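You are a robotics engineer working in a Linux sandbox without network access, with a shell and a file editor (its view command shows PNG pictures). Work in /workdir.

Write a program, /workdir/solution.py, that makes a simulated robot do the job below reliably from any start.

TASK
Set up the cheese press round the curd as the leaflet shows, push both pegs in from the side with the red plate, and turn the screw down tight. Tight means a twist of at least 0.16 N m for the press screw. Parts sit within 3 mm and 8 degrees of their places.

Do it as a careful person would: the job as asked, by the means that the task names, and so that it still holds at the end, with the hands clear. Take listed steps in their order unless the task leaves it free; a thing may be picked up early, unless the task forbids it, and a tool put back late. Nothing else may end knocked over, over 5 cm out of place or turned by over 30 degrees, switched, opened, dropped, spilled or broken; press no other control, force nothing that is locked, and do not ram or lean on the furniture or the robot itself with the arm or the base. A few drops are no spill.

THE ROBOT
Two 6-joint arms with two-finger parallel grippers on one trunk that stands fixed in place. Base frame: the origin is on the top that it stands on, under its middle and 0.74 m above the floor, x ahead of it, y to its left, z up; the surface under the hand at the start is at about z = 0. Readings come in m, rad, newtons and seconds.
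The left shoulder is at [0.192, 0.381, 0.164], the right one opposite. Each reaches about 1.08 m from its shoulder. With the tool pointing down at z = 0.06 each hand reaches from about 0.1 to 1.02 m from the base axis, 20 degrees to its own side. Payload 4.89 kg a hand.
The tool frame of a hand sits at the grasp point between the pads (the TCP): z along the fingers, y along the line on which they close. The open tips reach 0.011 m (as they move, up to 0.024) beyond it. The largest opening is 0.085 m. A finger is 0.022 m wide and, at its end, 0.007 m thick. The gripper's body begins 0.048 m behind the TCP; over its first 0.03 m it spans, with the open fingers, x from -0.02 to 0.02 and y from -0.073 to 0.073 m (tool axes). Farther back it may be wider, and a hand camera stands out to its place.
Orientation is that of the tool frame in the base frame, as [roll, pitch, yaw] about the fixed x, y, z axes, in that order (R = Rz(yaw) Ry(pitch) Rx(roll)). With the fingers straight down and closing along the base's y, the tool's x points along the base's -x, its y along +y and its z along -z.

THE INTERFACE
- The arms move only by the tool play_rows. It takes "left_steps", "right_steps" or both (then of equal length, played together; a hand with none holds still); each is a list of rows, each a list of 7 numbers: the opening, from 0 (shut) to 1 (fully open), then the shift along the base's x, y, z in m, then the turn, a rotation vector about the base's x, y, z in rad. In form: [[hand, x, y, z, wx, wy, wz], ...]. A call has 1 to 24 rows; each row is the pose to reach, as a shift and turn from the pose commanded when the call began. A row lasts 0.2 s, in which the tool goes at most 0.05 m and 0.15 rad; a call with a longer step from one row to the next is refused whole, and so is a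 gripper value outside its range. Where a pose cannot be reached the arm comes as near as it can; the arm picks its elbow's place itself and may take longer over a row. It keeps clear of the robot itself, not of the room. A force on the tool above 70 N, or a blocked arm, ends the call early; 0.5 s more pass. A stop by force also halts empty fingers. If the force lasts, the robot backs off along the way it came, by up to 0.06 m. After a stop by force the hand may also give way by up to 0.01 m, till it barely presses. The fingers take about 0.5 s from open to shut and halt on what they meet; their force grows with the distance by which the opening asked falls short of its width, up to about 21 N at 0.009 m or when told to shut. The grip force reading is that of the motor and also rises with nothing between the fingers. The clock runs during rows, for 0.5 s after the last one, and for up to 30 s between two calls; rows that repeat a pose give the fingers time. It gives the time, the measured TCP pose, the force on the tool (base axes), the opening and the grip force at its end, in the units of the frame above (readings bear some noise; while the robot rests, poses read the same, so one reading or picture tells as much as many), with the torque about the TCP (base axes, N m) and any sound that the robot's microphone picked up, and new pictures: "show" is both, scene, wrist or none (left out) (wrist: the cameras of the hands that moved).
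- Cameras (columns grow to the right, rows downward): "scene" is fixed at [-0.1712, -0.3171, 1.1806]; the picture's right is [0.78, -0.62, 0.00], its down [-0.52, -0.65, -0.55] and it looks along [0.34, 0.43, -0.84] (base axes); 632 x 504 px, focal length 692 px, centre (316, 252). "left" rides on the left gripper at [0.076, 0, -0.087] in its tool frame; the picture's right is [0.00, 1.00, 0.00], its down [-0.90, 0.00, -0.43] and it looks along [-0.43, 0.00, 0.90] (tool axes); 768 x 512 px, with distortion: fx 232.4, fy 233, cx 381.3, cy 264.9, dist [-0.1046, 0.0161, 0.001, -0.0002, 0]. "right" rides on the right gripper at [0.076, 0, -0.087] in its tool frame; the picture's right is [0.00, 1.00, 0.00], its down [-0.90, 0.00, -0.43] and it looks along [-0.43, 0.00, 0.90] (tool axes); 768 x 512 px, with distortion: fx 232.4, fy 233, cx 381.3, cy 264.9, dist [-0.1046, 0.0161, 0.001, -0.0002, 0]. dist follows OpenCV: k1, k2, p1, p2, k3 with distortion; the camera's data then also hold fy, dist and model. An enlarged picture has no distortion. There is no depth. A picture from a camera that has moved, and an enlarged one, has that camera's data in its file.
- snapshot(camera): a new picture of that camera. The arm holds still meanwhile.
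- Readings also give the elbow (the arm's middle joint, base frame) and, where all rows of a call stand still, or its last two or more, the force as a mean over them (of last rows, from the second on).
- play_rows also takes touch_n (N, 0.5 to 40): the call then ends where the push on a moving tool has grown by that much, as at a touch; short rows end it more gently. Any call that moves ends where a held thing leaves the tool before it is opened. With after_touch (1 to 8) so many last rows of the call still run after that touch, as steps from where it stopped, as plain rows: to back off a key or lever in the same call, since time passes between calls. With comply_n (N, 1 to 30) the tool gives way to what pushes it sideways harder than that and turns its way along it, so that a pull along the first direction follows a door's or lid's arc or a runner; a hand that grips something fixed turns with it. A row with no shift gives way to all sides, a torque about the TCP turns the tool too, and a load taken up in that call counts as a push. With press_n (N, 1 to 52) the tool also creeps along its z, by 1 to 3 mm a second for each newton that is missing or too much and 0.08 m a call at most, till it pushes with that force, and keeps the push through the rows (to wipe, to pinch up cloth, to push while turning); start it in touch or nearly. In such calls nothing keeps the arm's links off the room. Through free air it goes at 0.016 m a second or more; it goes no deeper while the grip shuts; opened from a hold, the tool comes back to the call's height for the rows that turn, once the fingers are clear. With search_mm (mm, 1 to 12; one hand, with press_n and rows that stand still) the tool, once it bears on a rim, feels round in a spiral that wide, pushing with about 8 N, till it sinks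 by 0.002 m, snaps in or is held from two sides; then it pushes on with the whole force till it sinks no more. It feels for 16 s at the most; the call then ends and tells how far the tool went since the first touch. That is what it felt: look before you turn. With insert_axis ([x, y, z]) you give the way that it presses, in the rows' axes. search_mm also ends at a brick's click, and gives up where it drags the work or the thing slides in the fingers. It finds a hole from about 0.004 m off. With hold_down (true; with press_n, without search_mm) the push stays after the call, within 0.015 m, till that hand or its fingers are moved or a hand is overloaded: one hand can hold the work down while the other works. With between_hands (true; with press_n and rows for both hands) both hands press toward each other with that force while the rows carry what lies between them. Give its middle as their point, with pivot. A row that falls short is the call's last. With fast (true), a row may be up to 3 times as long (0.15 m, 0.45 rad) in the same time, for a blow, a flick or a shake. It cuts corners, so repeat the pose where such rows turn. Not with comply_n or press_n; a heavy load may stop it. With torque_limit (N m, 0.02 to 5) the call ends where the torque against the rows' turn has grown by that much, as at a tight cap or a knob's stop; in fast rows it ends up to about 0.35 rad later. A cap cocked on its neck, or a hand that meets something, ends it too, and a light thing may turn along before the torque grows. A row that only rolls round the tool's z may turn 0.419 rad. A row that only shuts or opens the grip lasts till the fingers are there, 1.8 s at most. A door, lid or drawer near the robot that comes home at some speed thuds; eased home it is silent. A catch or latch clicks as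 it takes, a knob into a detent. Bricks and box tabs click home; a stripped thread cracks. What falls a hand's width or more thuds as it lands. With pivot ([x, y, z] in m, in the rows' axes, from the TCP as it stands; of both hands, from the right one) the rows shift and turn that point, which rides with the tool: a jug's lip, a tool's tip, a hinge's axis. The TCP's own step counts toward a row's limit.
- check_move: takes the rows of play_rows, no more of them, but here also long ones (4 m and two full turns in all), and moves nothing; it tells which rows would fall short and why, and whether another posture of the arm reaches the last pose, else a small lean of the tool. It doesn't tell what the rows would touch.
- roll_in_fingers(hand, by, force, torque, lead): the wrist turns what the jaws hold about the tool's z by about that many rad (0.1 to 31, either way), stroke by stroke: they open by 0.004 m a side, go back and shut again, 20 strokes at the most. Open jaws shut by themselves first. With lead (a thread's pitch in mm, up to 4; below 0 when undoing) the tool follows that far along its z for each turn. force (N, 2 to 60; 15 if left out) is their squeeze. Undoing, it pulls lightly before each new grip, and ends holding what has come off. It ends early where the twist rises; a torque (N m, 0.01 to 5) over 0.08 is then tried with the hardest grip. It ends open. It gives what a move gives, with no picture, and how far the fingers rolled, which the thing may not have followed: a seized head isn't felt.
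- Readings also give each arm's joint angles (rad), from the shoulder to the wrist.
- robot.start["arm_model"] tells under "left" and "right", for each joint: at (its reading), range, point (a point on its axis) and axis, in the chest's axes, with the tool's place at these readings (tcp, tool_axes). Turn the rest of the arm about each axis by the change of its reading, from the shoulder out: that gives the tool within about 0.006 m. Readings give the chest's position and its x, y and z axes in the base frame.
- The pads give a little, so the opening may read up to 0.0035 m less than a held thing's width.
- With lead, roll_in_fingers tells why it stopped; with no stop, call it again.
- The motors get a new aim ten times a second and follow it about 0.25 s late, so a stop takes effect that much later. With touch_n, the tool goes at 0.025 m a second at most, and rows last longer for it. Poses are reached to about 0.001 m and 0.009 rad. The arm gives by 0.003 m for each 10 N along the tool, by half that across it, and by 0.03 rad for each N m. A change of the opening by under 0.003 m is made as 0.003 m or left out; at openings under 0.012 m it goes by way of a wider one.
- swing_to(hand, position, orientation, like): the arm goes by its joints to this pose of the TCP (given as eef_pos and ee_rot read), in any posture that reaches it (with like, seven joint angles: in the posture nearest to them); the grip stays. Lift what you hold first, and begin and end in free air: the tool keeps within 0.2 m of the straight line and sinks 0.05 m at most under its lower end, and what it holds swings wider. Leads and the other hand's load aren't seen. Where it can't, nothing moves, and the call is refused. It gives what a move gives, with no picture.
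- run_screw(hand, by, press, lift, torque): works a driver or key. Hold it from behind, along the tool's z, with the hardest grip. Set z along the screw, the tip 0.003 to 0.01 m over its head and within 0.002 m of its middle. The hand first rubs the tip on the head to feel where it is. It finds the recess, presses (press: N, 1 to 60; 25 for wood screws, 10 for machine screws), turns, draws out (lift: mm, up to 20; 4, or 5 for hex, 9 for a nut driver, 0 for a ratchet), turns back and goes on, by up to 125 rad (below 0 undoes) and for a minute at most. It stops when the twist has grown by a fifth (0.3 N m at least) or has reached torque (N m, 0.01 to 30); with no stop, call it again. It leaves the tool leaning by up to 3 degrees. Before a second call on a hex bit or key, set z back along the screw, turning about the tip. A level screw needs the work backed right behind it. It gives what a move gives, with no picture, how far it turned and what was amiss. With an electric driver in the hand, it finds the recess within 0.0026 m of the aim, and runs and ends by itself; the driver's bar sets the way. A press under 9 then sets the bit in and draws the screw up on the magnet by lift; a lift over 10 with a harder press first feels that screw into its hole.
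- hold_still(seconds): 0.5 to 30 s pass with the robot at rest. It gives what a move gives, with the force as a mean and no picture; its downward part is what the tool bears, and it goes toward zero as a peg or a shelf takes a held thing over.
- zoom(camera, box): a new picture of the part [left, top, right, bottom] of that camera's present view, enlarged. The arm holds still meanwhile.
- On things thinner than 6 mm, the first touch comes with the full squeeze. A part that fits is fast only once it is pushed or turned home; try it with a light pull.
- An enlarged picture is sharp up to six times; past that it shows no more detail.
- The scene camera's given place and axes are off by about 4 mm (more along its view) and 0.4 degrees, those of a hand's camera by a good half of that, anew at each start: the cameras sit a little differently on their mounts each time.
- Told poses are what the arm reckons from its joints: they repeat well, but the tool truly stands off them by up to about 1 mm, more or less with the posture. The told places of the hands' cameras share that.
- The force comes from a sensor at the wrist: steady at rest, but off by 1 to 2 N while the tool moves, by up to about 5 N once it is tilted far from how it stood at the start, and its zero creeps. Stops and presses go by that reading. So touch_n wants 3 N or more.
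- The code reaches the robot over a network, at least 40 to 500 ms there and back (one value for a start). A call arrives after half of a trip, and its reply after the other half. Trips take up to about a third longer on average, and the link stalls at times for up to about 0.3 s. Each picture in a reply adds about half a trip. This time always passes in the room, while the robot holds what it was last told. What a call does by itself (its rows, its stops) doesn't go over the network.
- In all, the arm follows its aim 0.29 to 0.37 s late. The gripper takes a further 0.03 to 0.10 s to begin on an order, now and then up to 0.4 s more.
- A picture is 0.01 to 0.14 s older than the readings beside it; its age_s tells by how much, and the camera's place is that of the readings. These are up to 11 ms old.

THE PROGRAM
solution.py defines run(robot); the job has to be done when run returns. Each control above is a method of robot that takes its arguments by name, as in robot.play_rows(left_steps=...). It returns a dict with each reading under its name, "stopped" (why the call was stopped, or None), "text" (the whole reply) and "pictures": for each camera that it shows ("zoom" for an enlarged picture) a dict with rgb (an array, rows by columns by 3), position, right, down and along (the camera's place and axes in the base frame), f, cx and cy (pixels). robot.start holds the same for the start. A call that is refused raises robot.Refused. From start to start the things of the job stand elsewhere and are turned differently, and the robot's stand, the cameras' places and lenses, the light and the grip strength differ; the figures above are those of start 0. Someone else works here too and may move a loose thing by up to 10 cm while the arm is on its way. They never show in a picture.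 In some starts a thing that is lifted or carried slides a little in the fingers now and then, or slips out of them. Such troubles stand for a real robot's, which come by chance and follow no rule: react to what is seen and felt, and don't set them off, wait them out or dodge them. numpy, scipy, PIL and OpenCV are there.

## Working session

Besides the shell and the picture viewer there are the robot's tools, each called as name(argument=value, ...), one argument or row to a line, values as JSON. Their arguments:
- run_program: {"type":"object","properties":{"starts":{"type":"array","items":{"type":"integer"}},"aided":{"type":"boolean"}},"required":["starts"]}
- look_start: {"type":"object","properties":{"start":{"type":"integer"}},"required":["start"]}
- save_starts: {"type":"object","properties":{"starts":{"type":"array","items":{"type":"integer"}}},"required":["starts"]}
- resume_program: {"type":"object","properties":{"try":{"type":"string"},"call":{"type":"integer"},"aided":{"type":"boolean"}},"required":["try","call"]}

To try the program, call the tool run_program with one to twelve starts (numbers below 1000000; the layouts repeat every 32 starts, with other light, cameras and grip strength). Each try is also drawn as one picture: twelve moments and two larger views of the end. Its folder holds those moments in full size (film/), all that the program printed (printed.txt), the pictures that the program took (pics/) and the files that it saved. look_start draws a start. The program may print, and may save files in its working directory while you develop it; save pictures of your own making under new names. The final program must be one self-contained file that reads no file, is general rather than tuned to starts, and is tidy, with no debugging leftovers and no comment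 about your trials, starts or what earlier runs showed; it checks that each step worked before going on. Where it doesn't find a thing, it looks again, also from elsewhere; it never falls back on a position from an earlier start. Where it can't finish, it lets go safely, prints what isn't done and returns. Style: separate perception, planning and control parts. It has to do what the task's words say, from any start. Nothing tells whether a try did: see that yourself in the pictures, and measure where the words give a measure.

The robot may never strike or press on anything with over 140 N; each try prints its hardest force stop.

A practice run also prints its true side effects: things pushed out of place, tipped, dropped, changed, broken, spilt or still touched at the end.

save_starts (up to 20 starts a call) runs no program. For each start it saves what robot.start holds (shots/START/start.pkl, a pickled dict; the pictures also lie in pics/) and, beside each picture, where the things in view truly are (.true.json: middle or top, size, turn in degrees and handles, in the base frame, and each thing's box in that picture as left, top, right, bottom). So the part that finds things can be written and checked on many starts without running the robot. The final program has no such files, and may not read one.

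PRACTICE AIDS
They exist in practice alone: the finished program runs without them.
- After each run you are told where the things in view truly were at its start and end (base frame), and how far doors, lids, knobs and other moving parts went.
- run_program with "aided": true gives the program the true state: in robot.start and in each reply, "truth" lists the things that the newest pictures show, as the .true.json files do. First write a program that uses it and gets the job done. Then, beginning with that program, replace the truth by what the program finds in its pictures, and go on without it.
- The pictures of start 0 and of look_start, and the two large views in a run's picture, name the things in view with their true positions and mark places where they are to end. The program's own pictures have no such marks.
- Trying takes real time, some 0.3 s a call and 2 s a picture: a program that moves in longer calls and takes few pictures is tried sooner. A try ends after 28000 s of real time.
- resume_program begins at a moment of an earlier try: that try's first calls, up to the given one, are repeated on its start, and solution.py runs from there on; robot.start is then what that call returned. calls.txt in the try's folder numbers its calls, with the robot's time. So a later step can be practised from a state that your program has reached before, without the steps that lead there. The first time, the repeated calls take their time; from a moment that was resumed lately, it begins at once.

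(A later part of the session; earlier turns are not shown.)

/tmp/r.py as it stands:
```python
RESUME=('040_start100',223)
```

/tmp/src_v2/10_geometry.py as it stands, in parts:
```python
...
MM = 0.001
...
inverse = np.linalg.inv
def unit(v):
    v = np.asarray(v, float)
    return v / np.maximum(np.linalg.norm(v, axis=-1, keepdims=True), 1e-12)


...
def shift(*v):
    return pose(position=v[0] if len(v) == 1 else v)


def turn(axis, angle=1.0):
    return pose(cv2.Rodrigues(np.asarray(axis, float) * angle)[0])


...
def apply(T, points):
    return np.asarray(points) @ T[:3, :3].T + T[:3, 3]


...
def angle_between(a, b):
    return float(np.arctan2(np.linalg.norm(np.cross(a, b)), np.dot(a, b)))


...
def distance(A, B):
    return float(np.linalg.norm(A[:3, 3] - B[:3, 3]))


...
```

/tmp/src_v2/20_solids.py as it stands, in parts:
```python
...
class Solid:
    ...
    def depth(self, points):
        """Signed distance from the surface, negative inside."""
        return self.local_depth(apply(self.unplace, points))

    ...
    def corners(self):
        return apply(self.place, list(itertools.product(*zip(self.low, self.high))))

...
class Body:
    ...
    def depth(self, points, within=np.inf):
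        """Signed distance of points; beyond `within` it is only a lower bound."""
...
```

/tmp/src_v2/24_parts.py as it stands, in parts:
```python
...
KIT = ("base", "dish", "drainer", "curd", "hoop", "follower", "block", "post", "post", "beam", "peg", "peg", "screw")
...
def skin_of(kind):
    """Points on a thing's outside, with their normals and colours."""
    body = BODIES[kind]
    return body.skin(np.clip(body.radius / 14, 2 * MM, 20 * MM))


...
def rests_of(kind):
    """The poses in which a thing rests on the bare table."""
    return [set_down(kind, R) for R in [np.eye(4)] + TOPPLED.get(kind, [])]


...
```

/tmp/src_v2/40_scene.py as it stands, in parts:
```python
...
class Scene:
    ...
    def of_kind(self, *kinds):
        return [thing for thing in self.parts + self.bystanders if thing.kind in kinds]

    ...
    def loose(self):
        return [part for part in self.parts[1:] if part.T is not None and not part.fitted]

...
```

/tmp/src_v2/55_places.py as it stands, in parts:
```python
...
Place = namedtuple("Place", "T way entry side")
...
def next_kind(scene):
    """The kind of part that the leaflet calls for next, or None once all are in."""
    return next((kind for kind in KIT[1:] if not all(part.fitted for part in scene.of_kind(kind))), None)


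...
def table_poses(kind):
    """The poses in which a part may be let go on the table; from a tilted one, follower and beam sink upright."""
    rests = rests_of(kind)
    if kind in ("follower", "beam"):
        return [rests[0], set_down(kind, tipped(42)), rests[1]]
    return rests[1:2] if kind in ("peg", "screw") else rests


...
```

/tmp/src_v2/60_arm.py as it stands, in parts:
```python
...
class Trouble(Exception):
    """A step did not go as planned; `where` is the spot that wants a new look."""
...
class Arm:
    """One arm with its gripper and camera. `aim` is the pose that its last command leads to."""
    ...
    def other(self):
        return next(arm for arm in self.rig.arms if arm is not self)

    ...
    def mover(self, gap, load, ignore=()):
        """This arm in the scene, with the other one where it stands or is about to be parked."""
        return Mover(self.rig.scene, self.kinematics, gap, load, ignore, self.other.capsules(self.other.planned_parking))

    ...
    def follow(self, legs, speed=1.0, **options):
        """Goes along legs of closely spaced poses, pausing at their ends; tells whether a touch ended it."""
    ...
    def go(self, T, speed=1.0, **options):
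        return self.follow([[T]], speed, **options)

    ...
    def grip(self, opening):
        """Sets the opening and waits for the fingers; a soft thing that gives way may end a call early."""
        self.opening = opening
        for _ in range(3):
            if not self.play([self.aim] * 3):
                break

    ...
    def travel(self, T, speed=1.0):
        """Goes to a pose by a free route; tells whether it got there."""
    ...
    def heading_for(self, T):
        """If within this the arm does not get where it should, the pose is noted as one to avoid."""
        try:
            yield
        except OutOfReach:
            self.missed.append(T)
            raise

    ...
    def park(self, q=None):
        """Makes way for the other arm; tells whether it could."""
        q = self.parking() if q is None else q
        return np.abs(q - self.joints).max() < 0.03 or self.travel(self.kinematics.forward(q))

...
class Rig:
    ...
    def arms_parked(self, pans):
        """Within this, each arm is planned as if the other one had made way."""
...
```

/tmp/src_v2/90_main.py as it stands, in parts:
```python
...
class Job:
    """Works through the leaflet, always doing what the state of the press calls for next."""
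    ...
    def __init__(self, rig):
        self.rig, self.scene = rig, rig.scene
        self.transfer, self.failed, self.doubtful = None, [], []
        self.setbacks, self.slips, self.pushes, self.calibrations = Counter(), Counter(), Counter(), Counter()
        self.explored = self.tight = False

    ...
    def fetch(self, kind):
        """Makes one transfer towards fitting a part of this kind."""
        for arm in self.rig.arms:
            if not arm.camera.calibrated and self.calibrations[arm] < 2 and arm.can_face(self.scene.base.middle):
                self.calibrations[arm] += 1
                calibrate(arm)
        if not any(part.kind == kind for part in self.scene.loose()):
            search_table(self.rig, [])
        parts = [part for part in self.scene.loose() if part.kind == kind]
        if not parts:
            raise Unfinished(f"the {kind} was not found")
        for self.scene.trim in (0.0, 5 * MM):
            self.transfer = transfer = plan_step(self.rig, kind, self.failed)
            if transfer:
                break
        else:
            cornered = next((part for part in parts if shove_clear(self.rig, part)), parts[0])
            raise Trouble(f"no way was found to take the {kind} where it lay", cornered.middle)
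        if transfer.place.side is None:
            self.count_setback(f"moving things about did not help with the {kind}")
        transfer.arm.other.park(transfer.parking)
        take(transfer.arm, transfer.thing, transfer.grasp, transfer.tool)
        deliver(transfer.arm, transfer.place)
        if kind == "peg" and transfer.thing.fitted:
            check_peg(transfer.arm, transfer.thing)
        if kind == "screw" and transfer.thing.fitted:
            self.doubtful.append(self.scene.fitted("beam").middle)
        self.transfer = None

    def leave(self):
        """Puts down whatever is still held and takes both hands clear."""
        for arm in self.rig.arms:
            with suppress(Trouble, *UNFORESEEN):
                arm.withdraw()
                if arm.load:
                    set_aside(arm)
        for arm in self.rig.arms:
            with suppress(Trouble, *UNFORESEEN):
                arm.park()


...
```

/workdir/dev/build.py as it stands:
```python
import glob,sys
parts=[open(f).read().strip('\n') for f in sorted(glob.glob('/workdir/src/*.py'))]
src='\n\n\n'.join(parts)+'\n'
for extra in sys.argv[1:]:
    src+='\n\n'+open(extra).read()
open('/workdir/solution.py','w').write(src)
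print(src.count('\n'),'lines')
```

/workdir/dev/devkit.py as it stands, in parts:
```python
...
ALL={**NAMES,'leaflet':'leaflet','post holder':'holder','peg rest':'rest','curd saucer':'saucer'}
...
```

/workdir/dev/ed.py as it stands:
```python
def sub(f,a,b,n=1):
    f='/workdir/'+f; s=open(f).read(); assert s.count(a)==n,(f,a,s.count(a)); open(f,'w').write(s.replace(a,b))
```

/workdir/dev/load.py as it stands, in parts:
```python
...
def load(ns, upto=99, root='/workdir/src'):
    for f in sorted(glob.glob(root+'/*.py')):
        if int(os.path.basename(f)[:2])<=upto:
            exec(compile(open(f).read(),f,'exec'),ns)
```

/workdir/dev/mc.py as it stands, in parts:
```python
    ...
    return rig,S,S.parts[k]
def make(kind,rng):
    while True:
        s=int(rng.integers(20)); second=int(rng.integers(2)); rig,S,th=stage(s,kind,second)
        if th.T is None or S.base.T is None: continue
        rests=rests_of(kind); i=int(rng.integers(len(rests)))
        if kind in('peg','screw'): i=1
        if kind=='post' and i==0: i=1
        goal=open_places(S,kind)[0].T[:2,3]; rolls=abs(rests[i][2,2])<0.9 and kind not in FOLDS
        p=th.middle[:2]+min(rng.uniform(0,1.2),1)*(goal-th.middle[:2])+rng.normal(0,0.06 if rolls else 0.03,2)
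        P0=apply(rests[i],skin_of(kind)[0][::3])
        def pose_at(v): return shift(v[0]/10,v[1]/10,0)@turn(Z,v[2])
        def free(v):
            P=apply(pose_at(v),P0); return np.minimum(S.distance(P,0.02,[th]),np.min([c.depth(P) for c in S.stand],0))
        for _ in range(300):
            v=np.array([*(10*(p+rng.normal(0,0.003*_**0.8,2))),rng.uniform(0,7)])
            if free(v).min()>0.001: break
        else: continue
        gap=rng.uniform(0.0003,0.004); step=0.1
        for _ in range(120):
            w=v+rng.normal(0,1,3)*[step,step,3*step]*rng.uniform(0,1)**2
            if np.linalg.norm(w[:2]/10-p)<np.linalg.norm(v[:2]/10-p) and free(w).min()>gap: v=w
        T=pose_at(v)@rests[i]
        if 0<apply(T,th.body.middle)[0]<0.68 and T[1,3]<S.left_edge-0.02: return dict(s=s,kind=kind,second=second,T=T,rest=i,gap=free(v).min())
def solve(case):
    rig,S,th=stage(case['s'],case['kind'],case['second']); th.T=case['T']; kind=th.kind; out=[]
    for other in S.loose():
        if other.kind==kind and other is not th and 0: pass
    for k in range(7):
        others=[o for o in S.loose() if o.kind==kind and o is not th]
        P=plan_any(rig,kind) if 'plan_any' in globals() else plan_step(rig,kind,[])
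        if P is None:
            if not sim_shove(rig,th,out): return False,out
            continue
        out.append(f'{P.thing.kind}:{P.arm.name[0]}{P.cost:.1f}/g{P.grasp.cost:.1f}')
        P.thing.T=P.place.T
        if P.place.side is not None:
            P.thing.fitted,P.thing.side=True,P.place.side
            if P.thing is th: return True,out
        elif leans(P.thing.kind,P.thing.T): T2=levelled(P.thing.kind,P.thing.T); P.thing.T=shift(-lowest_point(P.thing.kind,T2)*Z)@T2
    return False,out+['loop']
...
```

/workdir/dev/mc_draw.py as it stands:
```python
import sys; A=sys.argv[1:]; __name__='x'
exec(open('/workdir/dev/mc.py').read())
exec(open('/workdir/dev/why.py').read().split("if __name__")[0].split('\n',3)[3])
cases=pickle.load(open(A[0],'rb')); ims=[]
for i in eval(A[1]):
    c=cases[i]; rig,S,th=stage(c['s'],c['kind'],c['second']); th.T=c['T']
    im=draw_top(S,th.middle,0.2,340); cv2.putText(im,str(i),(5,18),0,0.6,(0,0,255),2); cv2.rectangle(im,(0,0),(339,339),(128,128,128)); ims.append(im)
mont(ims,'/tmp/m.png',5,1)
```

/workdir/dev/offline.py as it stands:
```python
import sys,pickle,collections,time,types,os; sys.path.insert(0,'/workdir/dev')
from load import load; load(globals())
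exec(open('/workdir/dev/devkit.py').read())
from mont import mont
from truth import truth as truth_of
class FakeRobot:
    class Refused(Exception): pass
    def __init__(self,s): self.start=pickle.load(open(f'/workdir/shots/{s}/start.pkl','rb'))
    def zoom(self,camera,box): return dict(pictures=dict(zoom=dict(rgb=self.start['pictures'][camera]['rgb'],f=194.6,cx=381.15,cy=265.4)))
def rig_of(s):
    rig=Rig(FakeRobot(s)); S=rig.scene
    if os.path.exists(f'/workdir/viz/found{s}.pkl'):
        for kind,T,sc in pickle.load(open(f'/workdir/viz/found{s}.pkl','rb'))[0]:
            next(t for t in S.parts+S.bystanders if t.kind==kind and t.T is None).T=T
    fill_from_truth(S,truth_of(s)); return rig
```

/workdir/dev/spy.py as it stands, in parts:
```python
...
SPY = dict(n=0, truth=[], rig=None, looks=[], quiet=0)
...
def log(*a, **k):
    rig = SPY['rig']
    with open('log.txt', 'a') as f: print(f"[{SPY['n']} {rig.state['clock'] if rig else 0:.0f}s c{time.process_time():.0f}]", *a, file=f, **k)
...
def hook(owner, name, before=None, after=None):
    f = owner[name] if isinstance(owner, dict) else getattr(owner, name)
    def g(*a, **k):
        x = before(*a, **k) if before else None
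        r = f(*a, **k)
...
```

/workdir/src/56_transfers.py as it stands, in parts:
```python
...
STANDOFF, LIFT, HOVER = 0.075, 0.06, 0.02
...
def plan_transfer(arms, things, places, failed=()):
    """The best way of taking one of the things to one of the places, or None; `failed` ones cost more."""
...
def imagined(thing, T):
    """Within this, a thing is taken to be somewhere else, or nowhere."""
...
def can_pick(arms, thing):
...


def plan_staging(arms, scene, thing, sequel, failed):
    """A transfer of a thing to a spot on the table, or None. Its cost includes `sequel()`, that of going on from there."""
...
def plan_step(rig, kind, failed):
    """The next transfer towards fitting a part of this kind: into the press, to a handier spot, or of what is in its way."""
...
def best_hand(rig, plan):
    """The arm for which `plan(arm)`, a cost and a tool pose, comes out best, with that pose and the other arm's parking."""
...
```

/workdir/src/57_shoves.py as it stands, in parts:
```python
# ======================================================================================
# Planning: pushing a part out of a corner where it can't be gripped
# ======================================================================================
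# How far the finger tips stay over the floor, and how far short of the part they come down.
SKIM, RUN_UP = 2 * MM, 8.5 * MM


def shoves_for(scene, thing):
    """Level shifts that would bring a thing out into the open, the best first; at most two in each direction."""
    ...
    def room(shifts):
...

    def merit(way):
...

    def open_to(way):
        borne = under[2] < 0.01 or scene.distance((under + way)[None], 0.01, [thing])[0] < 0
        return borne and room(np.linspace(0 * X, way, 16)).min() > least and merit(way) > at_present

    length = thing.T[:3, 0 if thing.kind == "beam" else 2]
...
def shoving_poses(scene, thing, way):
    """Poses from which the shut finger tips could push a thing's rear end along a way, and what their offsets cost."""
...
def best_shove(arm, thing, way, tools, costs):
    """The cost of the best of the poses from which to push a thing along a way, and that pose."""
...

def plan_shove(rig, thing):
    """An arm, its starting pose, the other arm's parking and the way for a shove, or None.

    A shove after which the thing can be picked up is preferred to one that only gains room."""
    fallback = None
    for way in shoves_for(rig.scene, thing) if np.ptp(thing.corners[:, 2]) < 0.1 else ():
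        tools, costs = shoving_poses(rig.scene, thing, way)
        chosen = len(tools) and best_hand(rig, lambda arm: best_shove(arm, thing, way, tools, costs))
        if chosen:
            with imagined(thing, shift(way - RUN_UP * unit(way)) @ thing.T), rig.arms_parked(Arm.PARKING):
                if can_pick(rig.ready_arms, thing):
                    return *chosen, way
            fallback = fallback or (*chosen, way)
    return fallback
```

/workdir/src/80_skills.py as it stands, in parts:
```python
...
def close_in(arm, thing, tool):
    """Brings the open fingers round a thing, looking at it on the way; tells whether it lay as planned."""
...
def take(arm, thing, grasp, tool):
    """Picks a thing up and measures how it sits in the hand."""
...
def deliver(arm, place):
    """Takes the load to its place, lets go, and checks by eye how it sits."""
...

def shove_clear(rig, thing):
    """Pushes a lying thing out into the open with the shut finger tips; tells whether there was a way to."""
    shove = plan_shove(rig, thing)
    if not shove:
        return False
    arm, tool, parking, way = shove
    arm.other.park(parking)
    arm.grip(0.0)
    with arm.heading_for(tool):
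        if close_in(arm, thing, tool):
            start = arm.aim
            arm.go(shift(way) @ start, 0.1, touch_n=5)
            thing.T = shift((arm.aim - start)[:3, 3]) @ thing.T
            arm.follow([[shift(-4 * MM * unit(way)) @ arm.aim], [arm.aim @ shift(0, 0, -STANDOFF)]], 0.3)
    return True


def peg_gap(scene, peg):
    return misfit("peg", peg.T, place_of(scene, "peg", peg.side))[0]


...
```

```bash
cd /workdir; cat > /tmp/e3.py <<'EOF'
exec(open('/workdir/dev/ed.py').read())
s=open('src/57_shoves.py').read()
s=s[:s.index('def plan_shove')]+'''def plan_shove(rig, thing, tried):
    """A shove of a cornered thing, or None. It differs from those `tried` in vain, and if it can be, frees the thing at once."""
    fallback = None
    for way in shoves_for(rig.scene, thing) if np.ptp(thing.corners[:, 2]) < 0.1 else ():
        if any(np.linalg.norm(shove.start - thing.middle) < 5 * MM and angle_between(shove.way, way) < 0.3 for shove in tried):
            continue
        tools, costs = shoving_poses(rig.scene, thing, way)
        chosen = len(tools) and best_hand(rig, lambda arm: best_shove(arm, thing, way, tools, costs))
        if chosen:
            with imagined(thing, shift(way - RUN_UP * unit(way)) @ thing.T), rig.arms_parked(Arm.PARKING):
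                frees = can_pick(rig.ready_arms, thing)
            shove = Shove(*chosen, thing, thing.middle, way)
            if frees:
                return shove
            fallback = fallback or shove
    return fallback


def plan_elbow_room(rig, thing, failed):
    """A transfer that takes the nearest loose neighbour away from a cornered thing, or None."""
    def gap_to(part):
        return thing.body.depth(apply(inverse(thing.T) @ part.T, skin_of(part.kind)[0][::5])).min()

    def taken_away(part):
        return plan_staging(rig.ready_arms, rig.scene, part, lambda: 0.0 if gap_to(part) > 0.11 else np.inf, failed)

    neighbours = [part for part in rig.scene.loose() if part is not thing and gap_to(part) < 0.09]
    with rig.arms_parked(Arm.PARKING):
        return next(filter(None, map(taken_away, sorted(neighbours, key=gap_to))), None)
'''
s=s.replace('''SKIM, RUN_UP = 2 * MM, 8.5 * MM
''','''SKIM, RUN_UP = 2 * MM, 8.5 * MM

Shove = namedtuple("Shove", "arm tool parking thing start way")
''').replace('# Planning: pushing a part out of a corner where it can\'t be gripped','# Planning: getting a part out of a corner where it can\'t be gripped')
open('src/57_shoves.py','w').write(s)
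s=open('src/80_skills.py').read()
a=s.index('def shove_clear'); b=s.index('def peg_gap')
s=s[:a]+'''def shove_clear(shove):
    """Pushes a lying thing out into the open with the shut finger tips."""
    arm, tool, parking, thing, _, way = shove
    arm.other.park(parking)
    arm.grip(0.0)
    with arm.heading_for(tool):
        if close_in(arm, thing, tool):
            start = arm.aim
            arm.go(shift(way) @ start, 0.1, touch_n=4 if thing.kind == "curd" else 5)
            thing.T = shift((arm.aim - start)[:3, 3]) @ thing.T
            arm.follow([[shift(-4 * MM * unit(way)) @ arm.aim], [arm.aim @ shift(0, 0, -STANDOFF)]], 0.3)


'''+s[b:]
open('src/80_skills.py','w').write(s)
sub('src/90_main.py','''        else:
            cornered = next((part for part in parts if shove_clear(self.rig, part)), parts[0])
            raise Trouble(f"no way was found to take the {kind} where it lay", cornered.middle)
''','''        else:
            self.transfer = transfer = self.uncorner(parts)
''')
sub('src/90_main.py','''    def leave(self):''','''    def uncorner(self, parts):
        """For parts that can't be taken where they lie: shoves one, or gives a transfer that makes room, or seeks it afresh."""
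        for part in parts:
            shove = plan_shove(self.rig, part, self.shoves)
            if shove:
                self.shoves.append(shove)
                shove_clear(shove)
                raise Trouble(f"the {part.kind} had to be pushed out of a corner", part.middle)
        transfer = next(filter(None, (plan_elbow_room(self.rig, part, self.failed) for part in parts)), None)
        if not transfer:
            where, parts[0].T = parts[0].middle, None
            raise Trouble(f"no way was found to take the {parts[0].kind} where it lay", where)
        return transfer

    def leave(self):''')
sub('src/90_main.py','self.transfer, self.failed, self.doubtful = None, [], []','self.transfer, self.failed, self.shoves, self.doubtful = None, [], [], []')
s=open('dev/mc.py').read()
s=s.replace('''            if not sim_shove(rig,th,out): return False,out
            continue
''','''            if sim_shove(rig,th,out): continue
            P=plan_elbow_room(rig,th,[])
            if P is None: return False,out
            out.append('room')
''').replace("for k in range(7)","for k in range(9)")
s=s.replace("def make(kind,rng):\n    while True:","def make(kind,rng):\n    top=0.0363*kind.endswith('^'); kind=kind.rstrip('^')\n    while True:")
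s=s.replace("        P0=apply(rests[i],skin_of(kind)[0][::3])","        if top: p=apply(S.base.T,[rng.uniform(-.118,.118),rng.uniform(-.068,.068),0])[:2]\n        P0=apply(rests[i],skin_of(kind)[0][::3])")
s=s.replace("shift(v[0]/10,v[1]/10,0)","shift(v[0]/10,v[1]/10,top)")
s=s.replace("P=apply(pose_at(v),P0); return","P=apply(pose_at(v),P0); P=P[P[:,2]>top+0.005] if top else P; return")
s=s.replace("        if 0<apply(T,","        if top and (np.abs(apply(inverse(S.base.T)@T,P0[:0].tolist()+[th.body.middle]+[apply(inverse(rests[i]),q) for q in P0[P0[:,2]<0.0012]])[:,:2])>[.118,.068]).any(1).mean()>(0.0 if kind in('peg','screw','follower') else 0.3): continue\n        if 0<apply(T,")
open('dev/mc.py','w').write(s)
EOF
python /tmp/e3.py; cat > dev/mc_hooks.py <<'EOF'
def sim_shove(rig,th,out):
    P=plan_shove(rig,th,[])
    if P:
        way=P.way; th.T=shift(way-7*MM*unit(way))@th.T; out.append(f'shove{np.linalg.norm(way)*1000:.0f}{P[0].name[0]}/t{np.degrees(np.arccos(-P[1][2,2])):.0f}'); return True
    return False
EOF
(timeout 570 python dev/mc.py run /tmp/mc/b.pkl "[37,74,117,99]" > /tmp/mc/r0.txt 2>&1 &) ; python dev/mc.py make /tmp/mc/c.pkl 'peg^,peg^,peg^,screw^,block^,post^,follower^' 10 && python dev/mc_draw.py /tmp/mc/c.pkl "list(range(0,70,7))+list(range(31,70,8))"; python dev/mc.py run /tmp/mc/a.pkl "[3]"; cat /tmp/mc/r0.txt
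```

```text
3 ok   9 peg 1 [ 0.39 -0.17] gap1 peg:r1.6/g0.3 room screw:r2.9/g2.0 shove220r/t19 peg:r2.0/g0.3 62s
37 ok   13 post 1 [ 0.46 -0.02] gap2 shove15l/t19 room beam:r4.1/g1.5 shove110r/t0 post:l2.9/g1.3 45s
```

View /tmp/m.png

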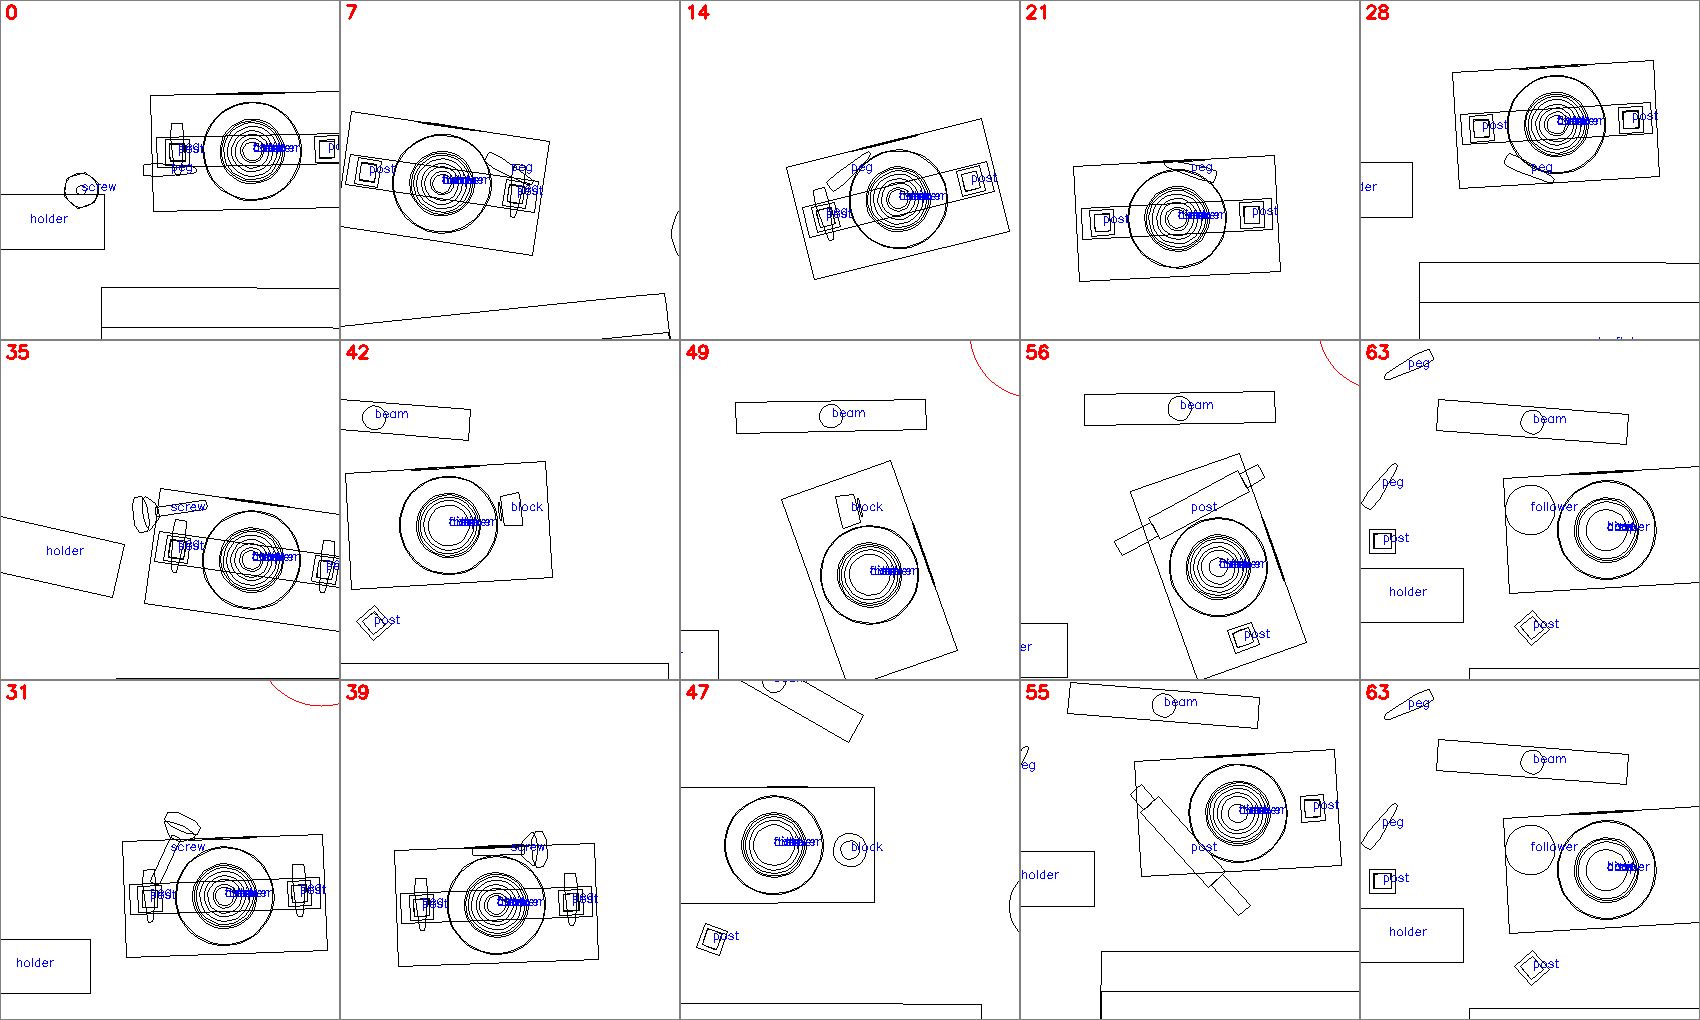

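```bash
cd /workdir; (python dev/mc.py run /tmp/mc/c.pkl "range(0,70,2)" > /tmp/mc/c0.txt 2>&1 &) ; sleep 100; cat /tmp/mc/r0.txt; (python dev/mc.py run /tmp/mc/c.pkl "range(1,70,2)" > /tmp/mc/c1.txt 2>&1 &) ; sleep 470; sort -n /tmp/mc/c[01].txt
```

```text
37 ok   13 post 1 [ 0.46 -0.02] gap2 shove15l/t19 room beam:r4.1/g1.5 shove110r/t0 post:l2.9/g1.3 45s
74 ok   16 block 2 [ 0.43 -0.01] gap2 room post:l0.5/g0.0 shove75r/t19 block:l5.7/g2.0 block:r2.3/g1.1 48s
117 ok   18 hoop 1 [0.45 0.18] gap5 room post:r0.5/g0.0 shove160l/t40 hoop:l2.4/g0.8 33s
0 ok   17 peg 1 [ 0.38 -0.14] gap1 peg:r4.3/g0.7 9s
1 ok   5 peg 1 [ 0.48 -0.14] gap1 peg:l5.5/g0.7 shove50r/t12 peg:r5.8/g0.8 109s
2 ok   2 peg 1 [ 0.41 -0.06] gap5 peg:r4.4/g1.2 8s
3 ok   7 peg 1 [ 0.34 -0.05] gap4 peg:r1.5/g0.3 shove220r/t54 peg:r2.0/g0.3 45s
4 ok   16 peg 1 [0.4  0.02] gap2 shove30l/t42 shove30r/t12 peg:l7.4/g2.3 peg:r1.5/g0.3 146s
5 ok   1 peg 1 [0.4  0.09] gap1 peg:r1.7/g0.3 shove30l/t54 peg:l4.3/g0.8 58s
6 FAIL 11 peg 1 [0.41 0.06] gap1 shove15l/t40 132s
7 ok   4 peg 1 [0.35 0.12] gap1 shove75r/t54 shove30r/t19 peg:r7.3/g2.9 peg:r1.5/g0.3 189s
8 ok   17 peg 1 [ 0.42 -0.06] gap1 peg:r2.9/g0.3 shove30l/t42 shove30r/t19 peg:r7.9/g3.5 peg:r1.5/g0.3 207s
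9 ok   2 peg 1 [0.33 0.13] gap5 peg:r2.7/g0.8 peg:r4.3/g0.7 12s
11 ok   1 peg 1 [0.44 0.05] gap1 peg:r1.7/g0.3 peg:r4.9/g0.7 17s
13 ok   7 peg 1 [ 0.38 -0.1 ] gap3 peg:l4.2/g0.7 5s
15 ok   3 peg 1 [0.43 0.3 ] gap4 shove220l/t19 peg:l2.9/g0.3 29s
```

```bash
cd /workdir; cat > dev/corner.py <<'EOF'
# ---- development only: puts parts flush along the base, or lets them go over it, to practise getting them out (after dev/spy.py)
import random
CORNER = dict(done=set(), chance=globals().get('CORNER_CHANCE', dict(curd=0.25, hoop=0.3, follower=0.3, block=0.4, post=0.4, beam=0.5, peg=1, screw=0.3)),
              over=globals().get('OVER', dict(peg=0.4, block=0.3, screw=0.3, follower=0.3)))
def _to_wall(job, th):
    rig, S, kind = job.rig, job.scene, th.kind
    for _ in range(25):
        rests = table_poses(kind); rest = random.choice(rests[1:] if kind in ('post', 'hoop', 'curd', 'block') else rests)
        if kind == 'follower': rest = rests_of(kind)[1]
        k = random.choice((1, 3, 1, 3, 0, 2)); W = S.base.T @ turn(Z, k * np.pi / 2); half, other = (0.118, 0.068) if k % 2 == 0 else (0.068, 0.118)
        R = turn(Z, (np.pi / 2 if kind == 'beam' else 0) + np.pi * random.randint(0, 1) + (random.uniform(0, 3.2) if kind in ('block', 'follower', 'curd', 'hoop') else random.gauss(0, 0.04))) @ rest
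        gap = 0.05 if kind in ('curd', 'hoop', 'follower') else 0.034
        T = W @ shift(half + gap - apply(R, skin_of(kind)[0])[:, 0].min(), random.uniform(-1, 1) * max(other - th.body.radius - 0.01, 0.01), 0) @ R
        T[2, 3] = R[2, 3]
        if S.distance(apply(T, skin_of(kind)[0][::5]), 0.03, [th]).min() < 0.015: continue
        way = -(gap + 0.005) * W[:3, 0]
        with imagined(th, T):
            tools, costs = shoving_poses(S, th, way)
            if not (len(tools) and best_hand(rig, lambda arm: best_shove(arm, th, way, tools, costs))): continue
        with rig.arms_parked(Arm.PARKING):
            P = plan_transfer(rig.ready_arms, [th], [Place(T, -Z, 0.008, None)])
        if P: break
    else:
        return log('  STOP (made) no corner for', kind)
    P.arm.other.park(P.parking); take(P.arm, th, P.grasp, P.tool); deliver(P.arm, P.place)
    gap = apply(inverse(W) @ th.T, skin_of(kind)[0])[:, 0].min() - half; way = -(gap + 0.006) * W[:3, 0]
    tools, costs = shoving_poses(S, th, way)
    chosen = len(tools) and best_hand(rig, lambda arm: best_shove(arm, th, way, tools, costs))
    if chosen: shove_clear(Shove(*chosen, th, th.middle, way))
    log('  STOP (made) cornered', kind, 'wall', k, bool(chosen))
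    job.doubtful.append(th.middle)
def _over_base(job, th):
    rig, S, kind = job.rig, job.scene, th.kind
    P = plan_step(rig, kind, [])
    if not P or P.thing.kind != kind: return
    th = P.thing; P.arm.other.park(P.parking); take(P.arm, th, P.grasp, P.tool); arm = P.arm
    for n in range(400):
        spot = apply(S.base.T, [random.uniform(-.11, .11), random.choice((-1, 1)) * random.uniform(0.03, .06), 0.05 + th.body.radius + n * 0.0005])
        T = turn(Z, random.uniform(-1.5, 1.5)) @ arm.aim; T[:3, 3] += spot - apply(T @ arm.load.T, th.body.middle)
        if arm.mover(0.04, arm.load).room(arm.kinematics.solve(T))[0] > 0.008 and arm.travel(T, 0.6): break
    arm.grip(arm.gap + 0.012); arm.grip(arm.gap)
    log('  STOP (made) let go of', kind, 'at', np.round(apply(inverse(S.base.T), spot), 3))
    th.held, arm.load = False, None; job.doubtful.append(spot)
_fetch = Job.fetch
def _cornering(job, kind):
    parts = [p for p in job.scene.loose() if p.kind == kind]
    if parts and kind not in CORNER['done'] and (len(parts) == 1 or kind == 'post' and random.random() < 0.5):
        CORNER['done'].add(kind)
        if random.random() < CORNER['chance'].get(kind, 0):
            return (_over_base if random.random() < CORNER['over'].get(kind, 0) else _to_wall)(job, parts[0])
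    return _fetch(job, kind)
Job.fetch = _cornering
def _off(r, x, rig, spot):
    for t in SPY['truth']:
        kind = ALL.get(t['name'])
        if kind in KIT:
            near = min([np.linalg.norm(p.middle - t['centre']) for p in rig.scene.of_kind(kind) if p.T is not None] + [9])
            if near > 0.005: log('  STOP (off)', kind, t['centre'], 'tilt', t.get('tilt'), f'{near*1000:.0f} mm')
    for p in rig.scene.loose():
        if p.kind == next_kind(rig.scene): log('  lies', p.kind, mm(apply(inverse(rig.scene.base.T), p.middle)), 'axis', np.round(rig.scene.base.T[:3, :3].T @ p.T[:3, 0 if p.kind == 'beam' else 2], 2))
hook(G, 'look_again', after=_off)
hook(G, 'plan_shove', after=lambda r, x, rig, th, tried: log('== shove', th.kind, r and f"{r.arm.name} way(base) {mm(rig.scene.base.T[:3, :3].T @ r.way)} z {np.round(rig.scene.base.T[:3, :3].T @ r.tool[:3, 2], 2)}"))
hook(G, 'plan_elbow_room', after=lambda r, x, *a: log('== room', r and r.thing.kind))
EOF
sleep 500; sort -n /tmp/mc/c[01].txt | tail -n +11
```

```text
10 ok   14 peg 1 [0.29 0.25] gap2 shove50r/t42 shove30l/t12 peg:r6.3/g1.6 111s
11 ok   1 peg 1 [0.44 0.05] gap1 peg:r1.7/g0.3 peg:r4.9/g0.7 17s
12 ok   11 peg 1 [0.32 0.  ] gap4 peg:l2.8/g0.8 3s
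13 ok   7 peg 1 [ 0.38 -0.1 ] gap3 peg:l4.2/g0.7 5s
14 ok   5 peg 1 [ 0.36 -0.13] gap4 shove30r/t44 peg:l11.3/g3.6 peg:r1.6/g0.3 94s
15 ok   3 peg 1 [0.43 0.3 ] gap4 shove220l/t19 peg:l2.9/g0.3 29s
16 FAIL 8 peg 1 [ 0.35 -0.  ] gap5 peg:r2.4/g0.3 35s
17 ok   16 peg 1 [ 0.35 -0.05] gap1 peg:r3.9/g0.3 shove15r/t54 shove30r/t42 peg:l2.1/g0.3 71s
18 ok   1 peg 1 [0.36 0.09] gap2 peg:r1.7/g0.3 shove30l/t12 peg:r7.9/g2.5 75s
19 ok   7 peg 1 [ 0.39 -0.04] gap3 peg:r6.3/g0.7 23s
20 ok   12 peg 1 [0.38 0.01] gap1 shove50l/t44 peg:r1.8/g0.3 30s
21 ok   11 peg 1 [ 0.31 -0.01] gap0 shove30l/t12 peg:l5.3/g0.8 50s
22 FAIL 7 peg 1 [ 0.37 -0.05] gap3 32s
23 ok   17 peg 1 [ 0.42 -0.07] gap5 peg:l2.0/g0.3 3s
24 ok   0 peg 1 [0.42 0.29] gap5 peg:l1.4/g0.3 shove75l/t23 peg:r5.1/g0.3 peg:l3.5/g0.0 67s
25 ok   16 peg 1 [0.38 0.06] gap3 shove15l/t54 peg:l10.9/g3.6 peg:r1.5/g0.3 80s
26 ok   7 peg 1 [0.39 0.08] gap2 shove30l/t44 peg:r4.1/g0.8 35s
27 ok   16 peg 1 [ 0.32 -0.05] gap6 peg:r2.0/g0.3 1s
28 ok   7 peg 1 [0.43 0.01] gap2 peg:r1.5/g0.3 shove160l/t12 peg:l1.9/g0.3 35s
29 ok   16 peg 1 [ 0.28 -0.06] gap7 peg:r3.9/g0.3 peg:l6.4/g3.2 peg:r1.5/g0.3 43s
30 ok   2 screw 1 [ 0.35 -0.05] gap4 screw:l1.1/g0.0 1s
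31 ok   3 screw 1 [0.35 0.22] gap4 screw:l2.9/g0.8 1s
32 ok   1 screw 1 [0.39 0.1 ] gap3 screw:l4.2/g2.0 6s
33 ok   14 screw 1 [0.39 0.12] gap3 screw:l3.0/g0.0 2s
34 ok   0 screw 1 [0.38 0.41] gap6 screw:l1.0/g0.0 1s
35 ok   12 screw 1 [ 0.32 -0.1 ] gap7 screw:r1.0/g0.0 1s
36 ok   5 screw 1 [ 0.41 -0.04] gap1 screw:l4.9/g2.0 7s
37 ok   6 screw 1 [0.4  0.03] gap3 screw:r4.3/g2.0 6s
38 ok   16 screw 1 [0.35 0.12] gap3 screw:l1.3/g0.0 1s
39 ok   8 screw 1 [ 0.28 -0.1 ] gap4 screw:l4.6/g2.0 7s
40 ok   6 block 0 [ 0.3  -0.05] gap1 block:r2.1/g0.0 5s
41 ok   19 block 2 [0.27 0.25] gap3 block:r7.9/g2.0 block:l1.9/g0.8 10s
42 ok   7 block 1 [0.35 0.1 ] gap3 block:r6.7/g2.0 block:l1.9/g0.8 16s
43 ok   3 block 0 [0.37 0.21] gap6 block:l1.1/g0.0 2s
44 ok   1 block 0 [ 0.32 -0.02] gap4 block:r1.5/g0.0 2s
45 ok   14 block 0 [0.35 0.33] gap6 block:l1.1/g0.0 2s
46 ok   2 block 2 [0.36 0.12] gap8 block:l6.5/g2.0 block:l2.3/g1.1 28s
47 ok   16 block 2 [0.35 0.1 ] gap9 block:l6.4/g2.0 block:l2.3/g1.1 18s
48 ok   11 block 2 [ 0.39 -0.07] gap1 block:r6.4/g2.0 block:l2.3/g1.1 25s
49 ok   19 block 1 [0.27 0.19] gap3 shove50l/t12 block:r4.2/g1.1 15s
51 ok   5 post 2 [0.46 0.02] gap4 post:r0.5/g0.0 post:l3.0/g0.7 1s
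53 ok   12 post 2 [0.45 0.01] gap1 post:r0.6/g0.0 shove30l/t12 post:r2.4/g1.1 19s
55 ok   7 post 1 [ 0.34 -0.1 ] gap2 shove30r/t19 post:r4.2/g1.3 19s
57 ok   4 post 1 [0.47 0.03] gap4 shove30l/t19 post:r6.5/g2.2 post:l0.6/g0.0 36s
59 ok   15 post 1 [0.34 0.08] gap4 shove30l/t19 post:l2.5/g0.7 17s
61 ok   18 follower 2 [0.32 0.03] gap7 follower:r18.2/g2.5 follower:l4.9/g2.5 follower:l1.0/g0.0 60s
63 ok   7 follower 0 [ 0.34 -0.07] gap8 follower:r1.0/g0.0 3s
```

```bash
cd /workdir; python dev/mc_draw.py /tmp/mc/c.pkl "[6,16,22,3,15,28,4,7,8,10]"
```

```text
(no output)
```

View /tmp/m.png

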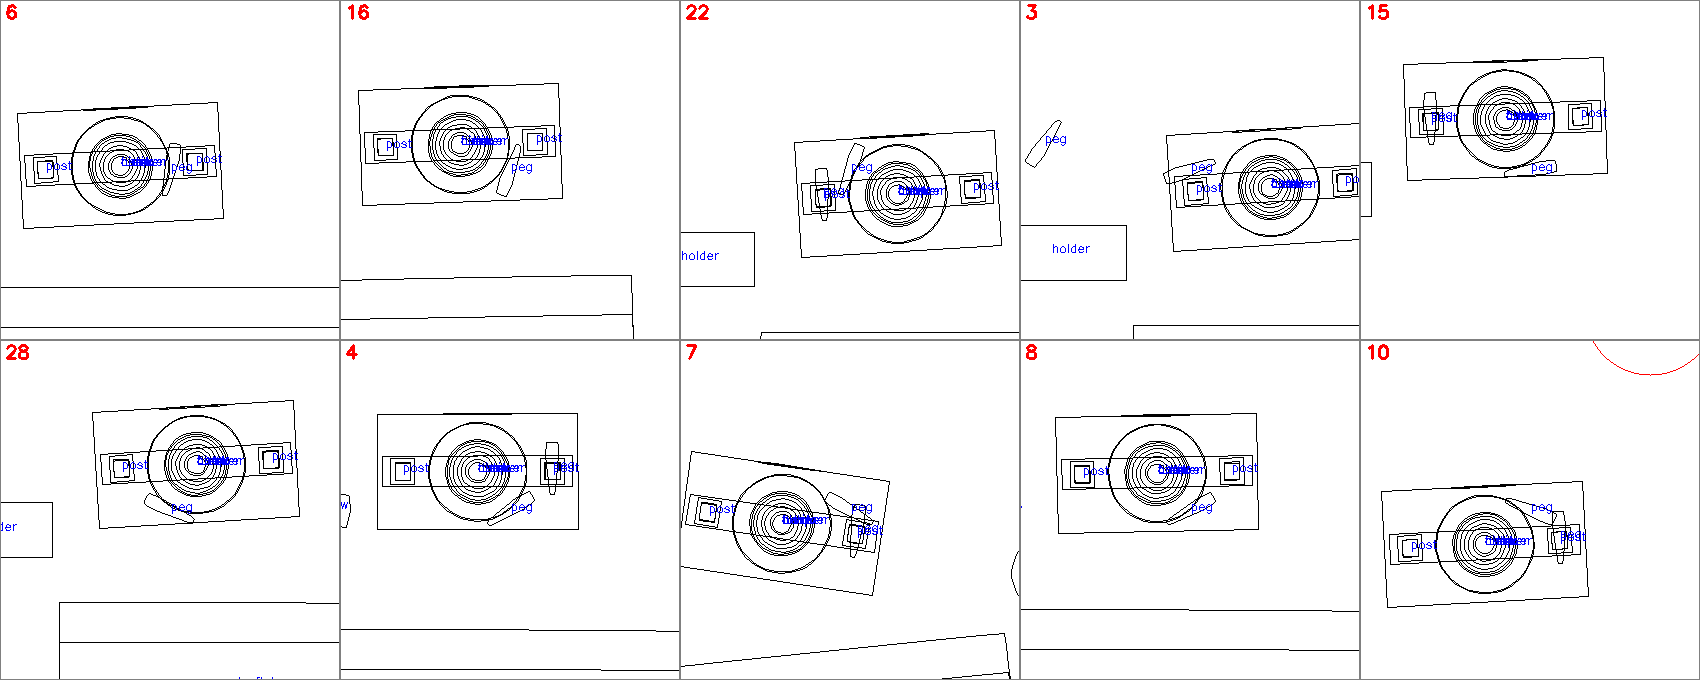

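```bash
cd /workdir; pkill -f mc.py; sort -n /tmp/mc/c[01].txt | tail -n 12; cat > /tmp/e4.py <<'EOF'
exec(open('/workdir/dev/ed.py').read())
sub('src/57_shoves.py','''        borne = under[2] < 0.01 or scene.distance((under + way)[None], 0.01, [thing])[0] < 0
        return borne and room(np.linspace(0 * X, way, 16)).min() > least and merit(way) > at_present
''','''        shifts = np.linspace(0 * X, way, 16)
        borne = under[2] < 0.01 or scene.distance(under + shifts[1:], 0.01, [thing]).max() < 4 * MM
        return borne and room(shifts).min() > least and merit(way) > at_present
''')
EOF
python /tmp/e4.py; timeout 400 python dev/mc.py run /tmp/mc/c.pkl "[3,15,28]"; python dev/build.py dev/spy.py dev/corner.py; python -c "import ast;ast.parse(open('/workdir/solution.py').read())"
```

```text
49 ok   19 block 1 [0.27 0.19] gap3 shove50l/t12 block:r4.2/g1.1 15s
50 ok   1 post 1 [ 0.43 -0.05] gap3 post:r0.6/g0.0 post:l5.5/g1.7 post:l0.6/g0.0 6s
51 ok   5 post 2 [0.46 0.02] gap4 post:r0.5/g0.0 post:l3.0/g0.7 1s
52 ok   8 post 1 [ 0.25 -0.14] gap5 post:r0.7/g0.0 post:r4.9/g1.1 7s
53 ok   12 post 2 [0.45 0.01] gap1 post:r0.6/g0.0 shove30l/t12 post:r2.4/g1.1 19s
54 ok   4 post 1 [ 0.28 -0.08] gap1 post:r0.6/g0.0 shove50r/t19 post:l3.8/g1.8 19s
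55 ok   7 post 1 [ 0.34 -0.1 ] gap2 shove30r/t19 post:r4.2/g1.3 19s
56 ok   19 post 1 [0.23 0.28] gap3 post:r2.5/g0.7 1s
57 ok   4 post 1 [0.47 0.03] gap4 shove30l/t19 post:r6.5/g2.2 post:l0.6/g0.0 36s
59 ok   15 post 1 [0.34 0.08] gap4 shove30l/t19 post:l2.5/g0.7 17s
61 ok   18 follower 2 [0.32 0.03] gap7 follower:r18.2/g2.5 follower:l4.9/g2.5 follower:l1.0/g0.0 60s
63 ok   7 follower 0 [ 0.34 -0.07] gap8 follower:r1.0/g0.0 3s
3 ok   7 peg 1 [ 0.34 -0.05] gap4 peg:r1.5/g0.3 shove50r/t44 peg:r5.4/g0.3 51s
15 ok   3 peg 1 [0.43 0.3 ] gap4 shove75l/t12 peg:l3.0/g0.3 26s
28 ok   7 peg 1 [0.43 0.01] gap2 peg:r1.5/g0.3 shove50r/t19 peg:r7.8/g2.5 peg:r1.5/g0.3 76s
3399 lines
```

```bash
cd /workdir; ls runs/056_start201/ | head -40; grep -n "==" runs/056_start201/log.txt
```

```text
calls.txt
ck0072.pkl
ck0127.pkl
ck0152.pkl
ck0179.pkl
ck0204.pkl
ck0230.pkl
ck0255.pkl
ck0279.pkl
ck0284.pkl
ck0288.pkl
ck0315.pkl
ck0340.pkl
ck0364.pkl
ck0391.pkl
ck0400.pkl
ck0408.pkl
ck0435.pkl
ck0463.pkl
ck0576.pkl
film
film.png
log.txt
looks.pkl
pics
printed.txt
solution.py
14:[72 172s c81] == dish dish left cost 1.36 g0.00 w5/23 tilt 19 side 0 at [0.063 0.141 0.011] park -1.0
30:[101 256s c108] == dish dish right cost 1.48 g0.00 w5/23 tilt 19 side 0 at [0.121 0.14  0.011] park -1.0
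44:[127 310s c129] == drainer drainer right cost 5.30 g1.12 w76/85 tilt 30 side 0 at [0.261 0.443 0.009] park -1.0
60:[152 374s c142] == curd curd left cost 3.21 g0.00 w56/74 tilt 0 side 0 at [0.291 0.311 0.019] park -1.0
77:[179 423s c149] == hoop hoop right cost 0.92 g0.00 w67/85 tilt 0 side 0 at [0.419 0.229 0.027] park -1.0
94:[204 472s c155] == follower follower left cost 0.93 g0.00 w22/40 tilt 0 side 0 at [ 0.278 -0.191  0.017] park -1.0
110:[230 517s c160] == block block right cost 1.09 g0.35 w40/58 tilt 20 side 0 at [ 0.167 -0.213  0.013] park -1.0
126:[255 560s c163] == post post right cost 0.38 g0.00 w20/38 tilt 0 side -1 at [ 0.367 -0.33   0.096] park -1.0
140:[279 594s c165] == post post left cost 2.14 g1.09 w30/48 tilt 36 side 1 at [ 0.159 -0.138  0.024] park -1.0
143:[284 610s c191] == post beam left cost 7.83 g3.00 w24/42 tilt 13 side None at [0.221 0.029 0.028] park -1.0
148:[288 642s c194] == post post right cost 2.96 g1.09 w30/48 tilt 39 side 1 at [ 0.155 -0.14   0.016] park -1.0
164:[315 696s c201] == beam beam right cost 0.56 g0.00 w36/54 tilt 0 side 0 at [0.221 0.029 0.015] park -1.0
178:[340 733s c205] == peg peg right cost 1.58 g0.35 w16/34 tilt 14 side 1 at [ 0.373 -0.26   0.007] park -1.0
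200:[364 772s c213] == peg peg right cost 3.54 g0.00 w16/34 tilt 6 side -1 at [ 0.273 -0.139  0.006] park -1.0
236:[408 864s c225] == screw screw right cost 4.29 g2.00 w17/35 tilt 33 side None at [ 0.391 -0.171  0.017] park -1.0
249:[435 909s c234] == screw screw right cost 1.35 g0.20 w52/70 tilt 21 side 0 at [ 0.208 -0.138  0.016] park -1.0
```

```bash
cd /workdir; printf "RESUME=('056_start201',364)\nOVER={}\nCORNER_CHANCE=dict(peg=1)\n" > /tmp/r.py; python dev/build.py /tmp/r.py dev/spy.py dev/corner.py
```

```text
3404 lines
```

resume_program(
  try="056_start201",
  call=364,
  aided=true,
)

```text
start 201: the program ran to its end; ended at 1921 s after 415 calls; force stops 0; side effects: none; picture: runs/057_start201/film.png
truly, at the start (base frame, m): cheese press base middle [0.367, 0.013, 0.021], turned 98.0 degrees; press post middle [0.367, -0.33, 0.096], turned 55.0 degrees; locking peg middle [0.272, -0.138, 0.006], turned -7.0 degrees; press post middle [0.158, -0.138, 0.025], turned -44.0 degrees; locking peg middle [0.373, -0.26, 0.006], turned -48.0 degrees; drainer middle [0.261, 0.443, 0.009], turned 68.0 degrees; round curd middle [0.291, 0.31, 0.018], turned 54.0 degrees; mould hoop middle [0.419, 0.228, 0.026], turned -81.0 degrees; follower middle [0.279, -0.191, 0.017], turned 159.0 degrees; pressure block middle [0.167, -0.213, 0.013], turned -20.0 degrees; cross beam middle [0.22, 0.029, 0.015], turned -94.0 degrees; press screw middle [0.391, -0.171, 0.016], turned -12.0 degrees; leaflet middle [0.624, 0.077, 0.133], turned -89.0 degrees; gingerbread man middle [0.46, -0.445, 0.045], turned -90.0 degrees; yellow lollipop middle [0.355, -0.457, 0.037], turned -90.0 degrees; post holder middle [0.451, -0.233, 0.017], turned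 -83.0 degrees
truly, at the end (base frame, m): cheese press base middle [0.368, 0.013, 0.021], turned 98.0 degrees; press post middle [0.38, -0.075, 0.107], turned 98.0 degrees; locking peg middle [0.384, -0.074, 0.182], turned 99.0 degrees; press post middle [0.356, 0.1, 0.107], turned -82.0 degrees; locking peg middle [0.36, 0.1, 0.182], turned 98.0 degrees; whey dish middle [0.368, 0.012, 0.048], turned 153.0 degrees; drainer middle [0.367, 0.012, 0.049], turned -44.0 degrees; round curd middle [0.368, 0.012, 0.063], turned 17.0 degrees; mould hoop middle [0.367, 0.013, 0.071], turned -91.0 degrees; follower middle [0.368, 0.013, 0.097], turned -178.0 degrees; pressure block middle [0.368, 0.013, 0.115], turned -27.0 degrees; cross beam middle [0.368, 0.013, 0.169], turned -82.0 degrees; press screw middle [0.368, 0.013, 0.173], turned 107.0 degrees; door gable middle [0.475, -0.575, 0.059], turned -90.0 degrees; side wall middle [0.375, -0.575, 0.038], turned -90.0 degrees; garden board middle [0.38, -0.815, 0.011], turned -90.0 degrees
trouble: the peg had to be pushed out of a corner
trouble: the peg had to be pushed out of a corner
trouble: the peg had to be pushed out of a corner
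trouble: the peg had to be pushed out of a corner
trouble: the peg had to be pushed out of a corner
the press is set up, pegged and tight
```

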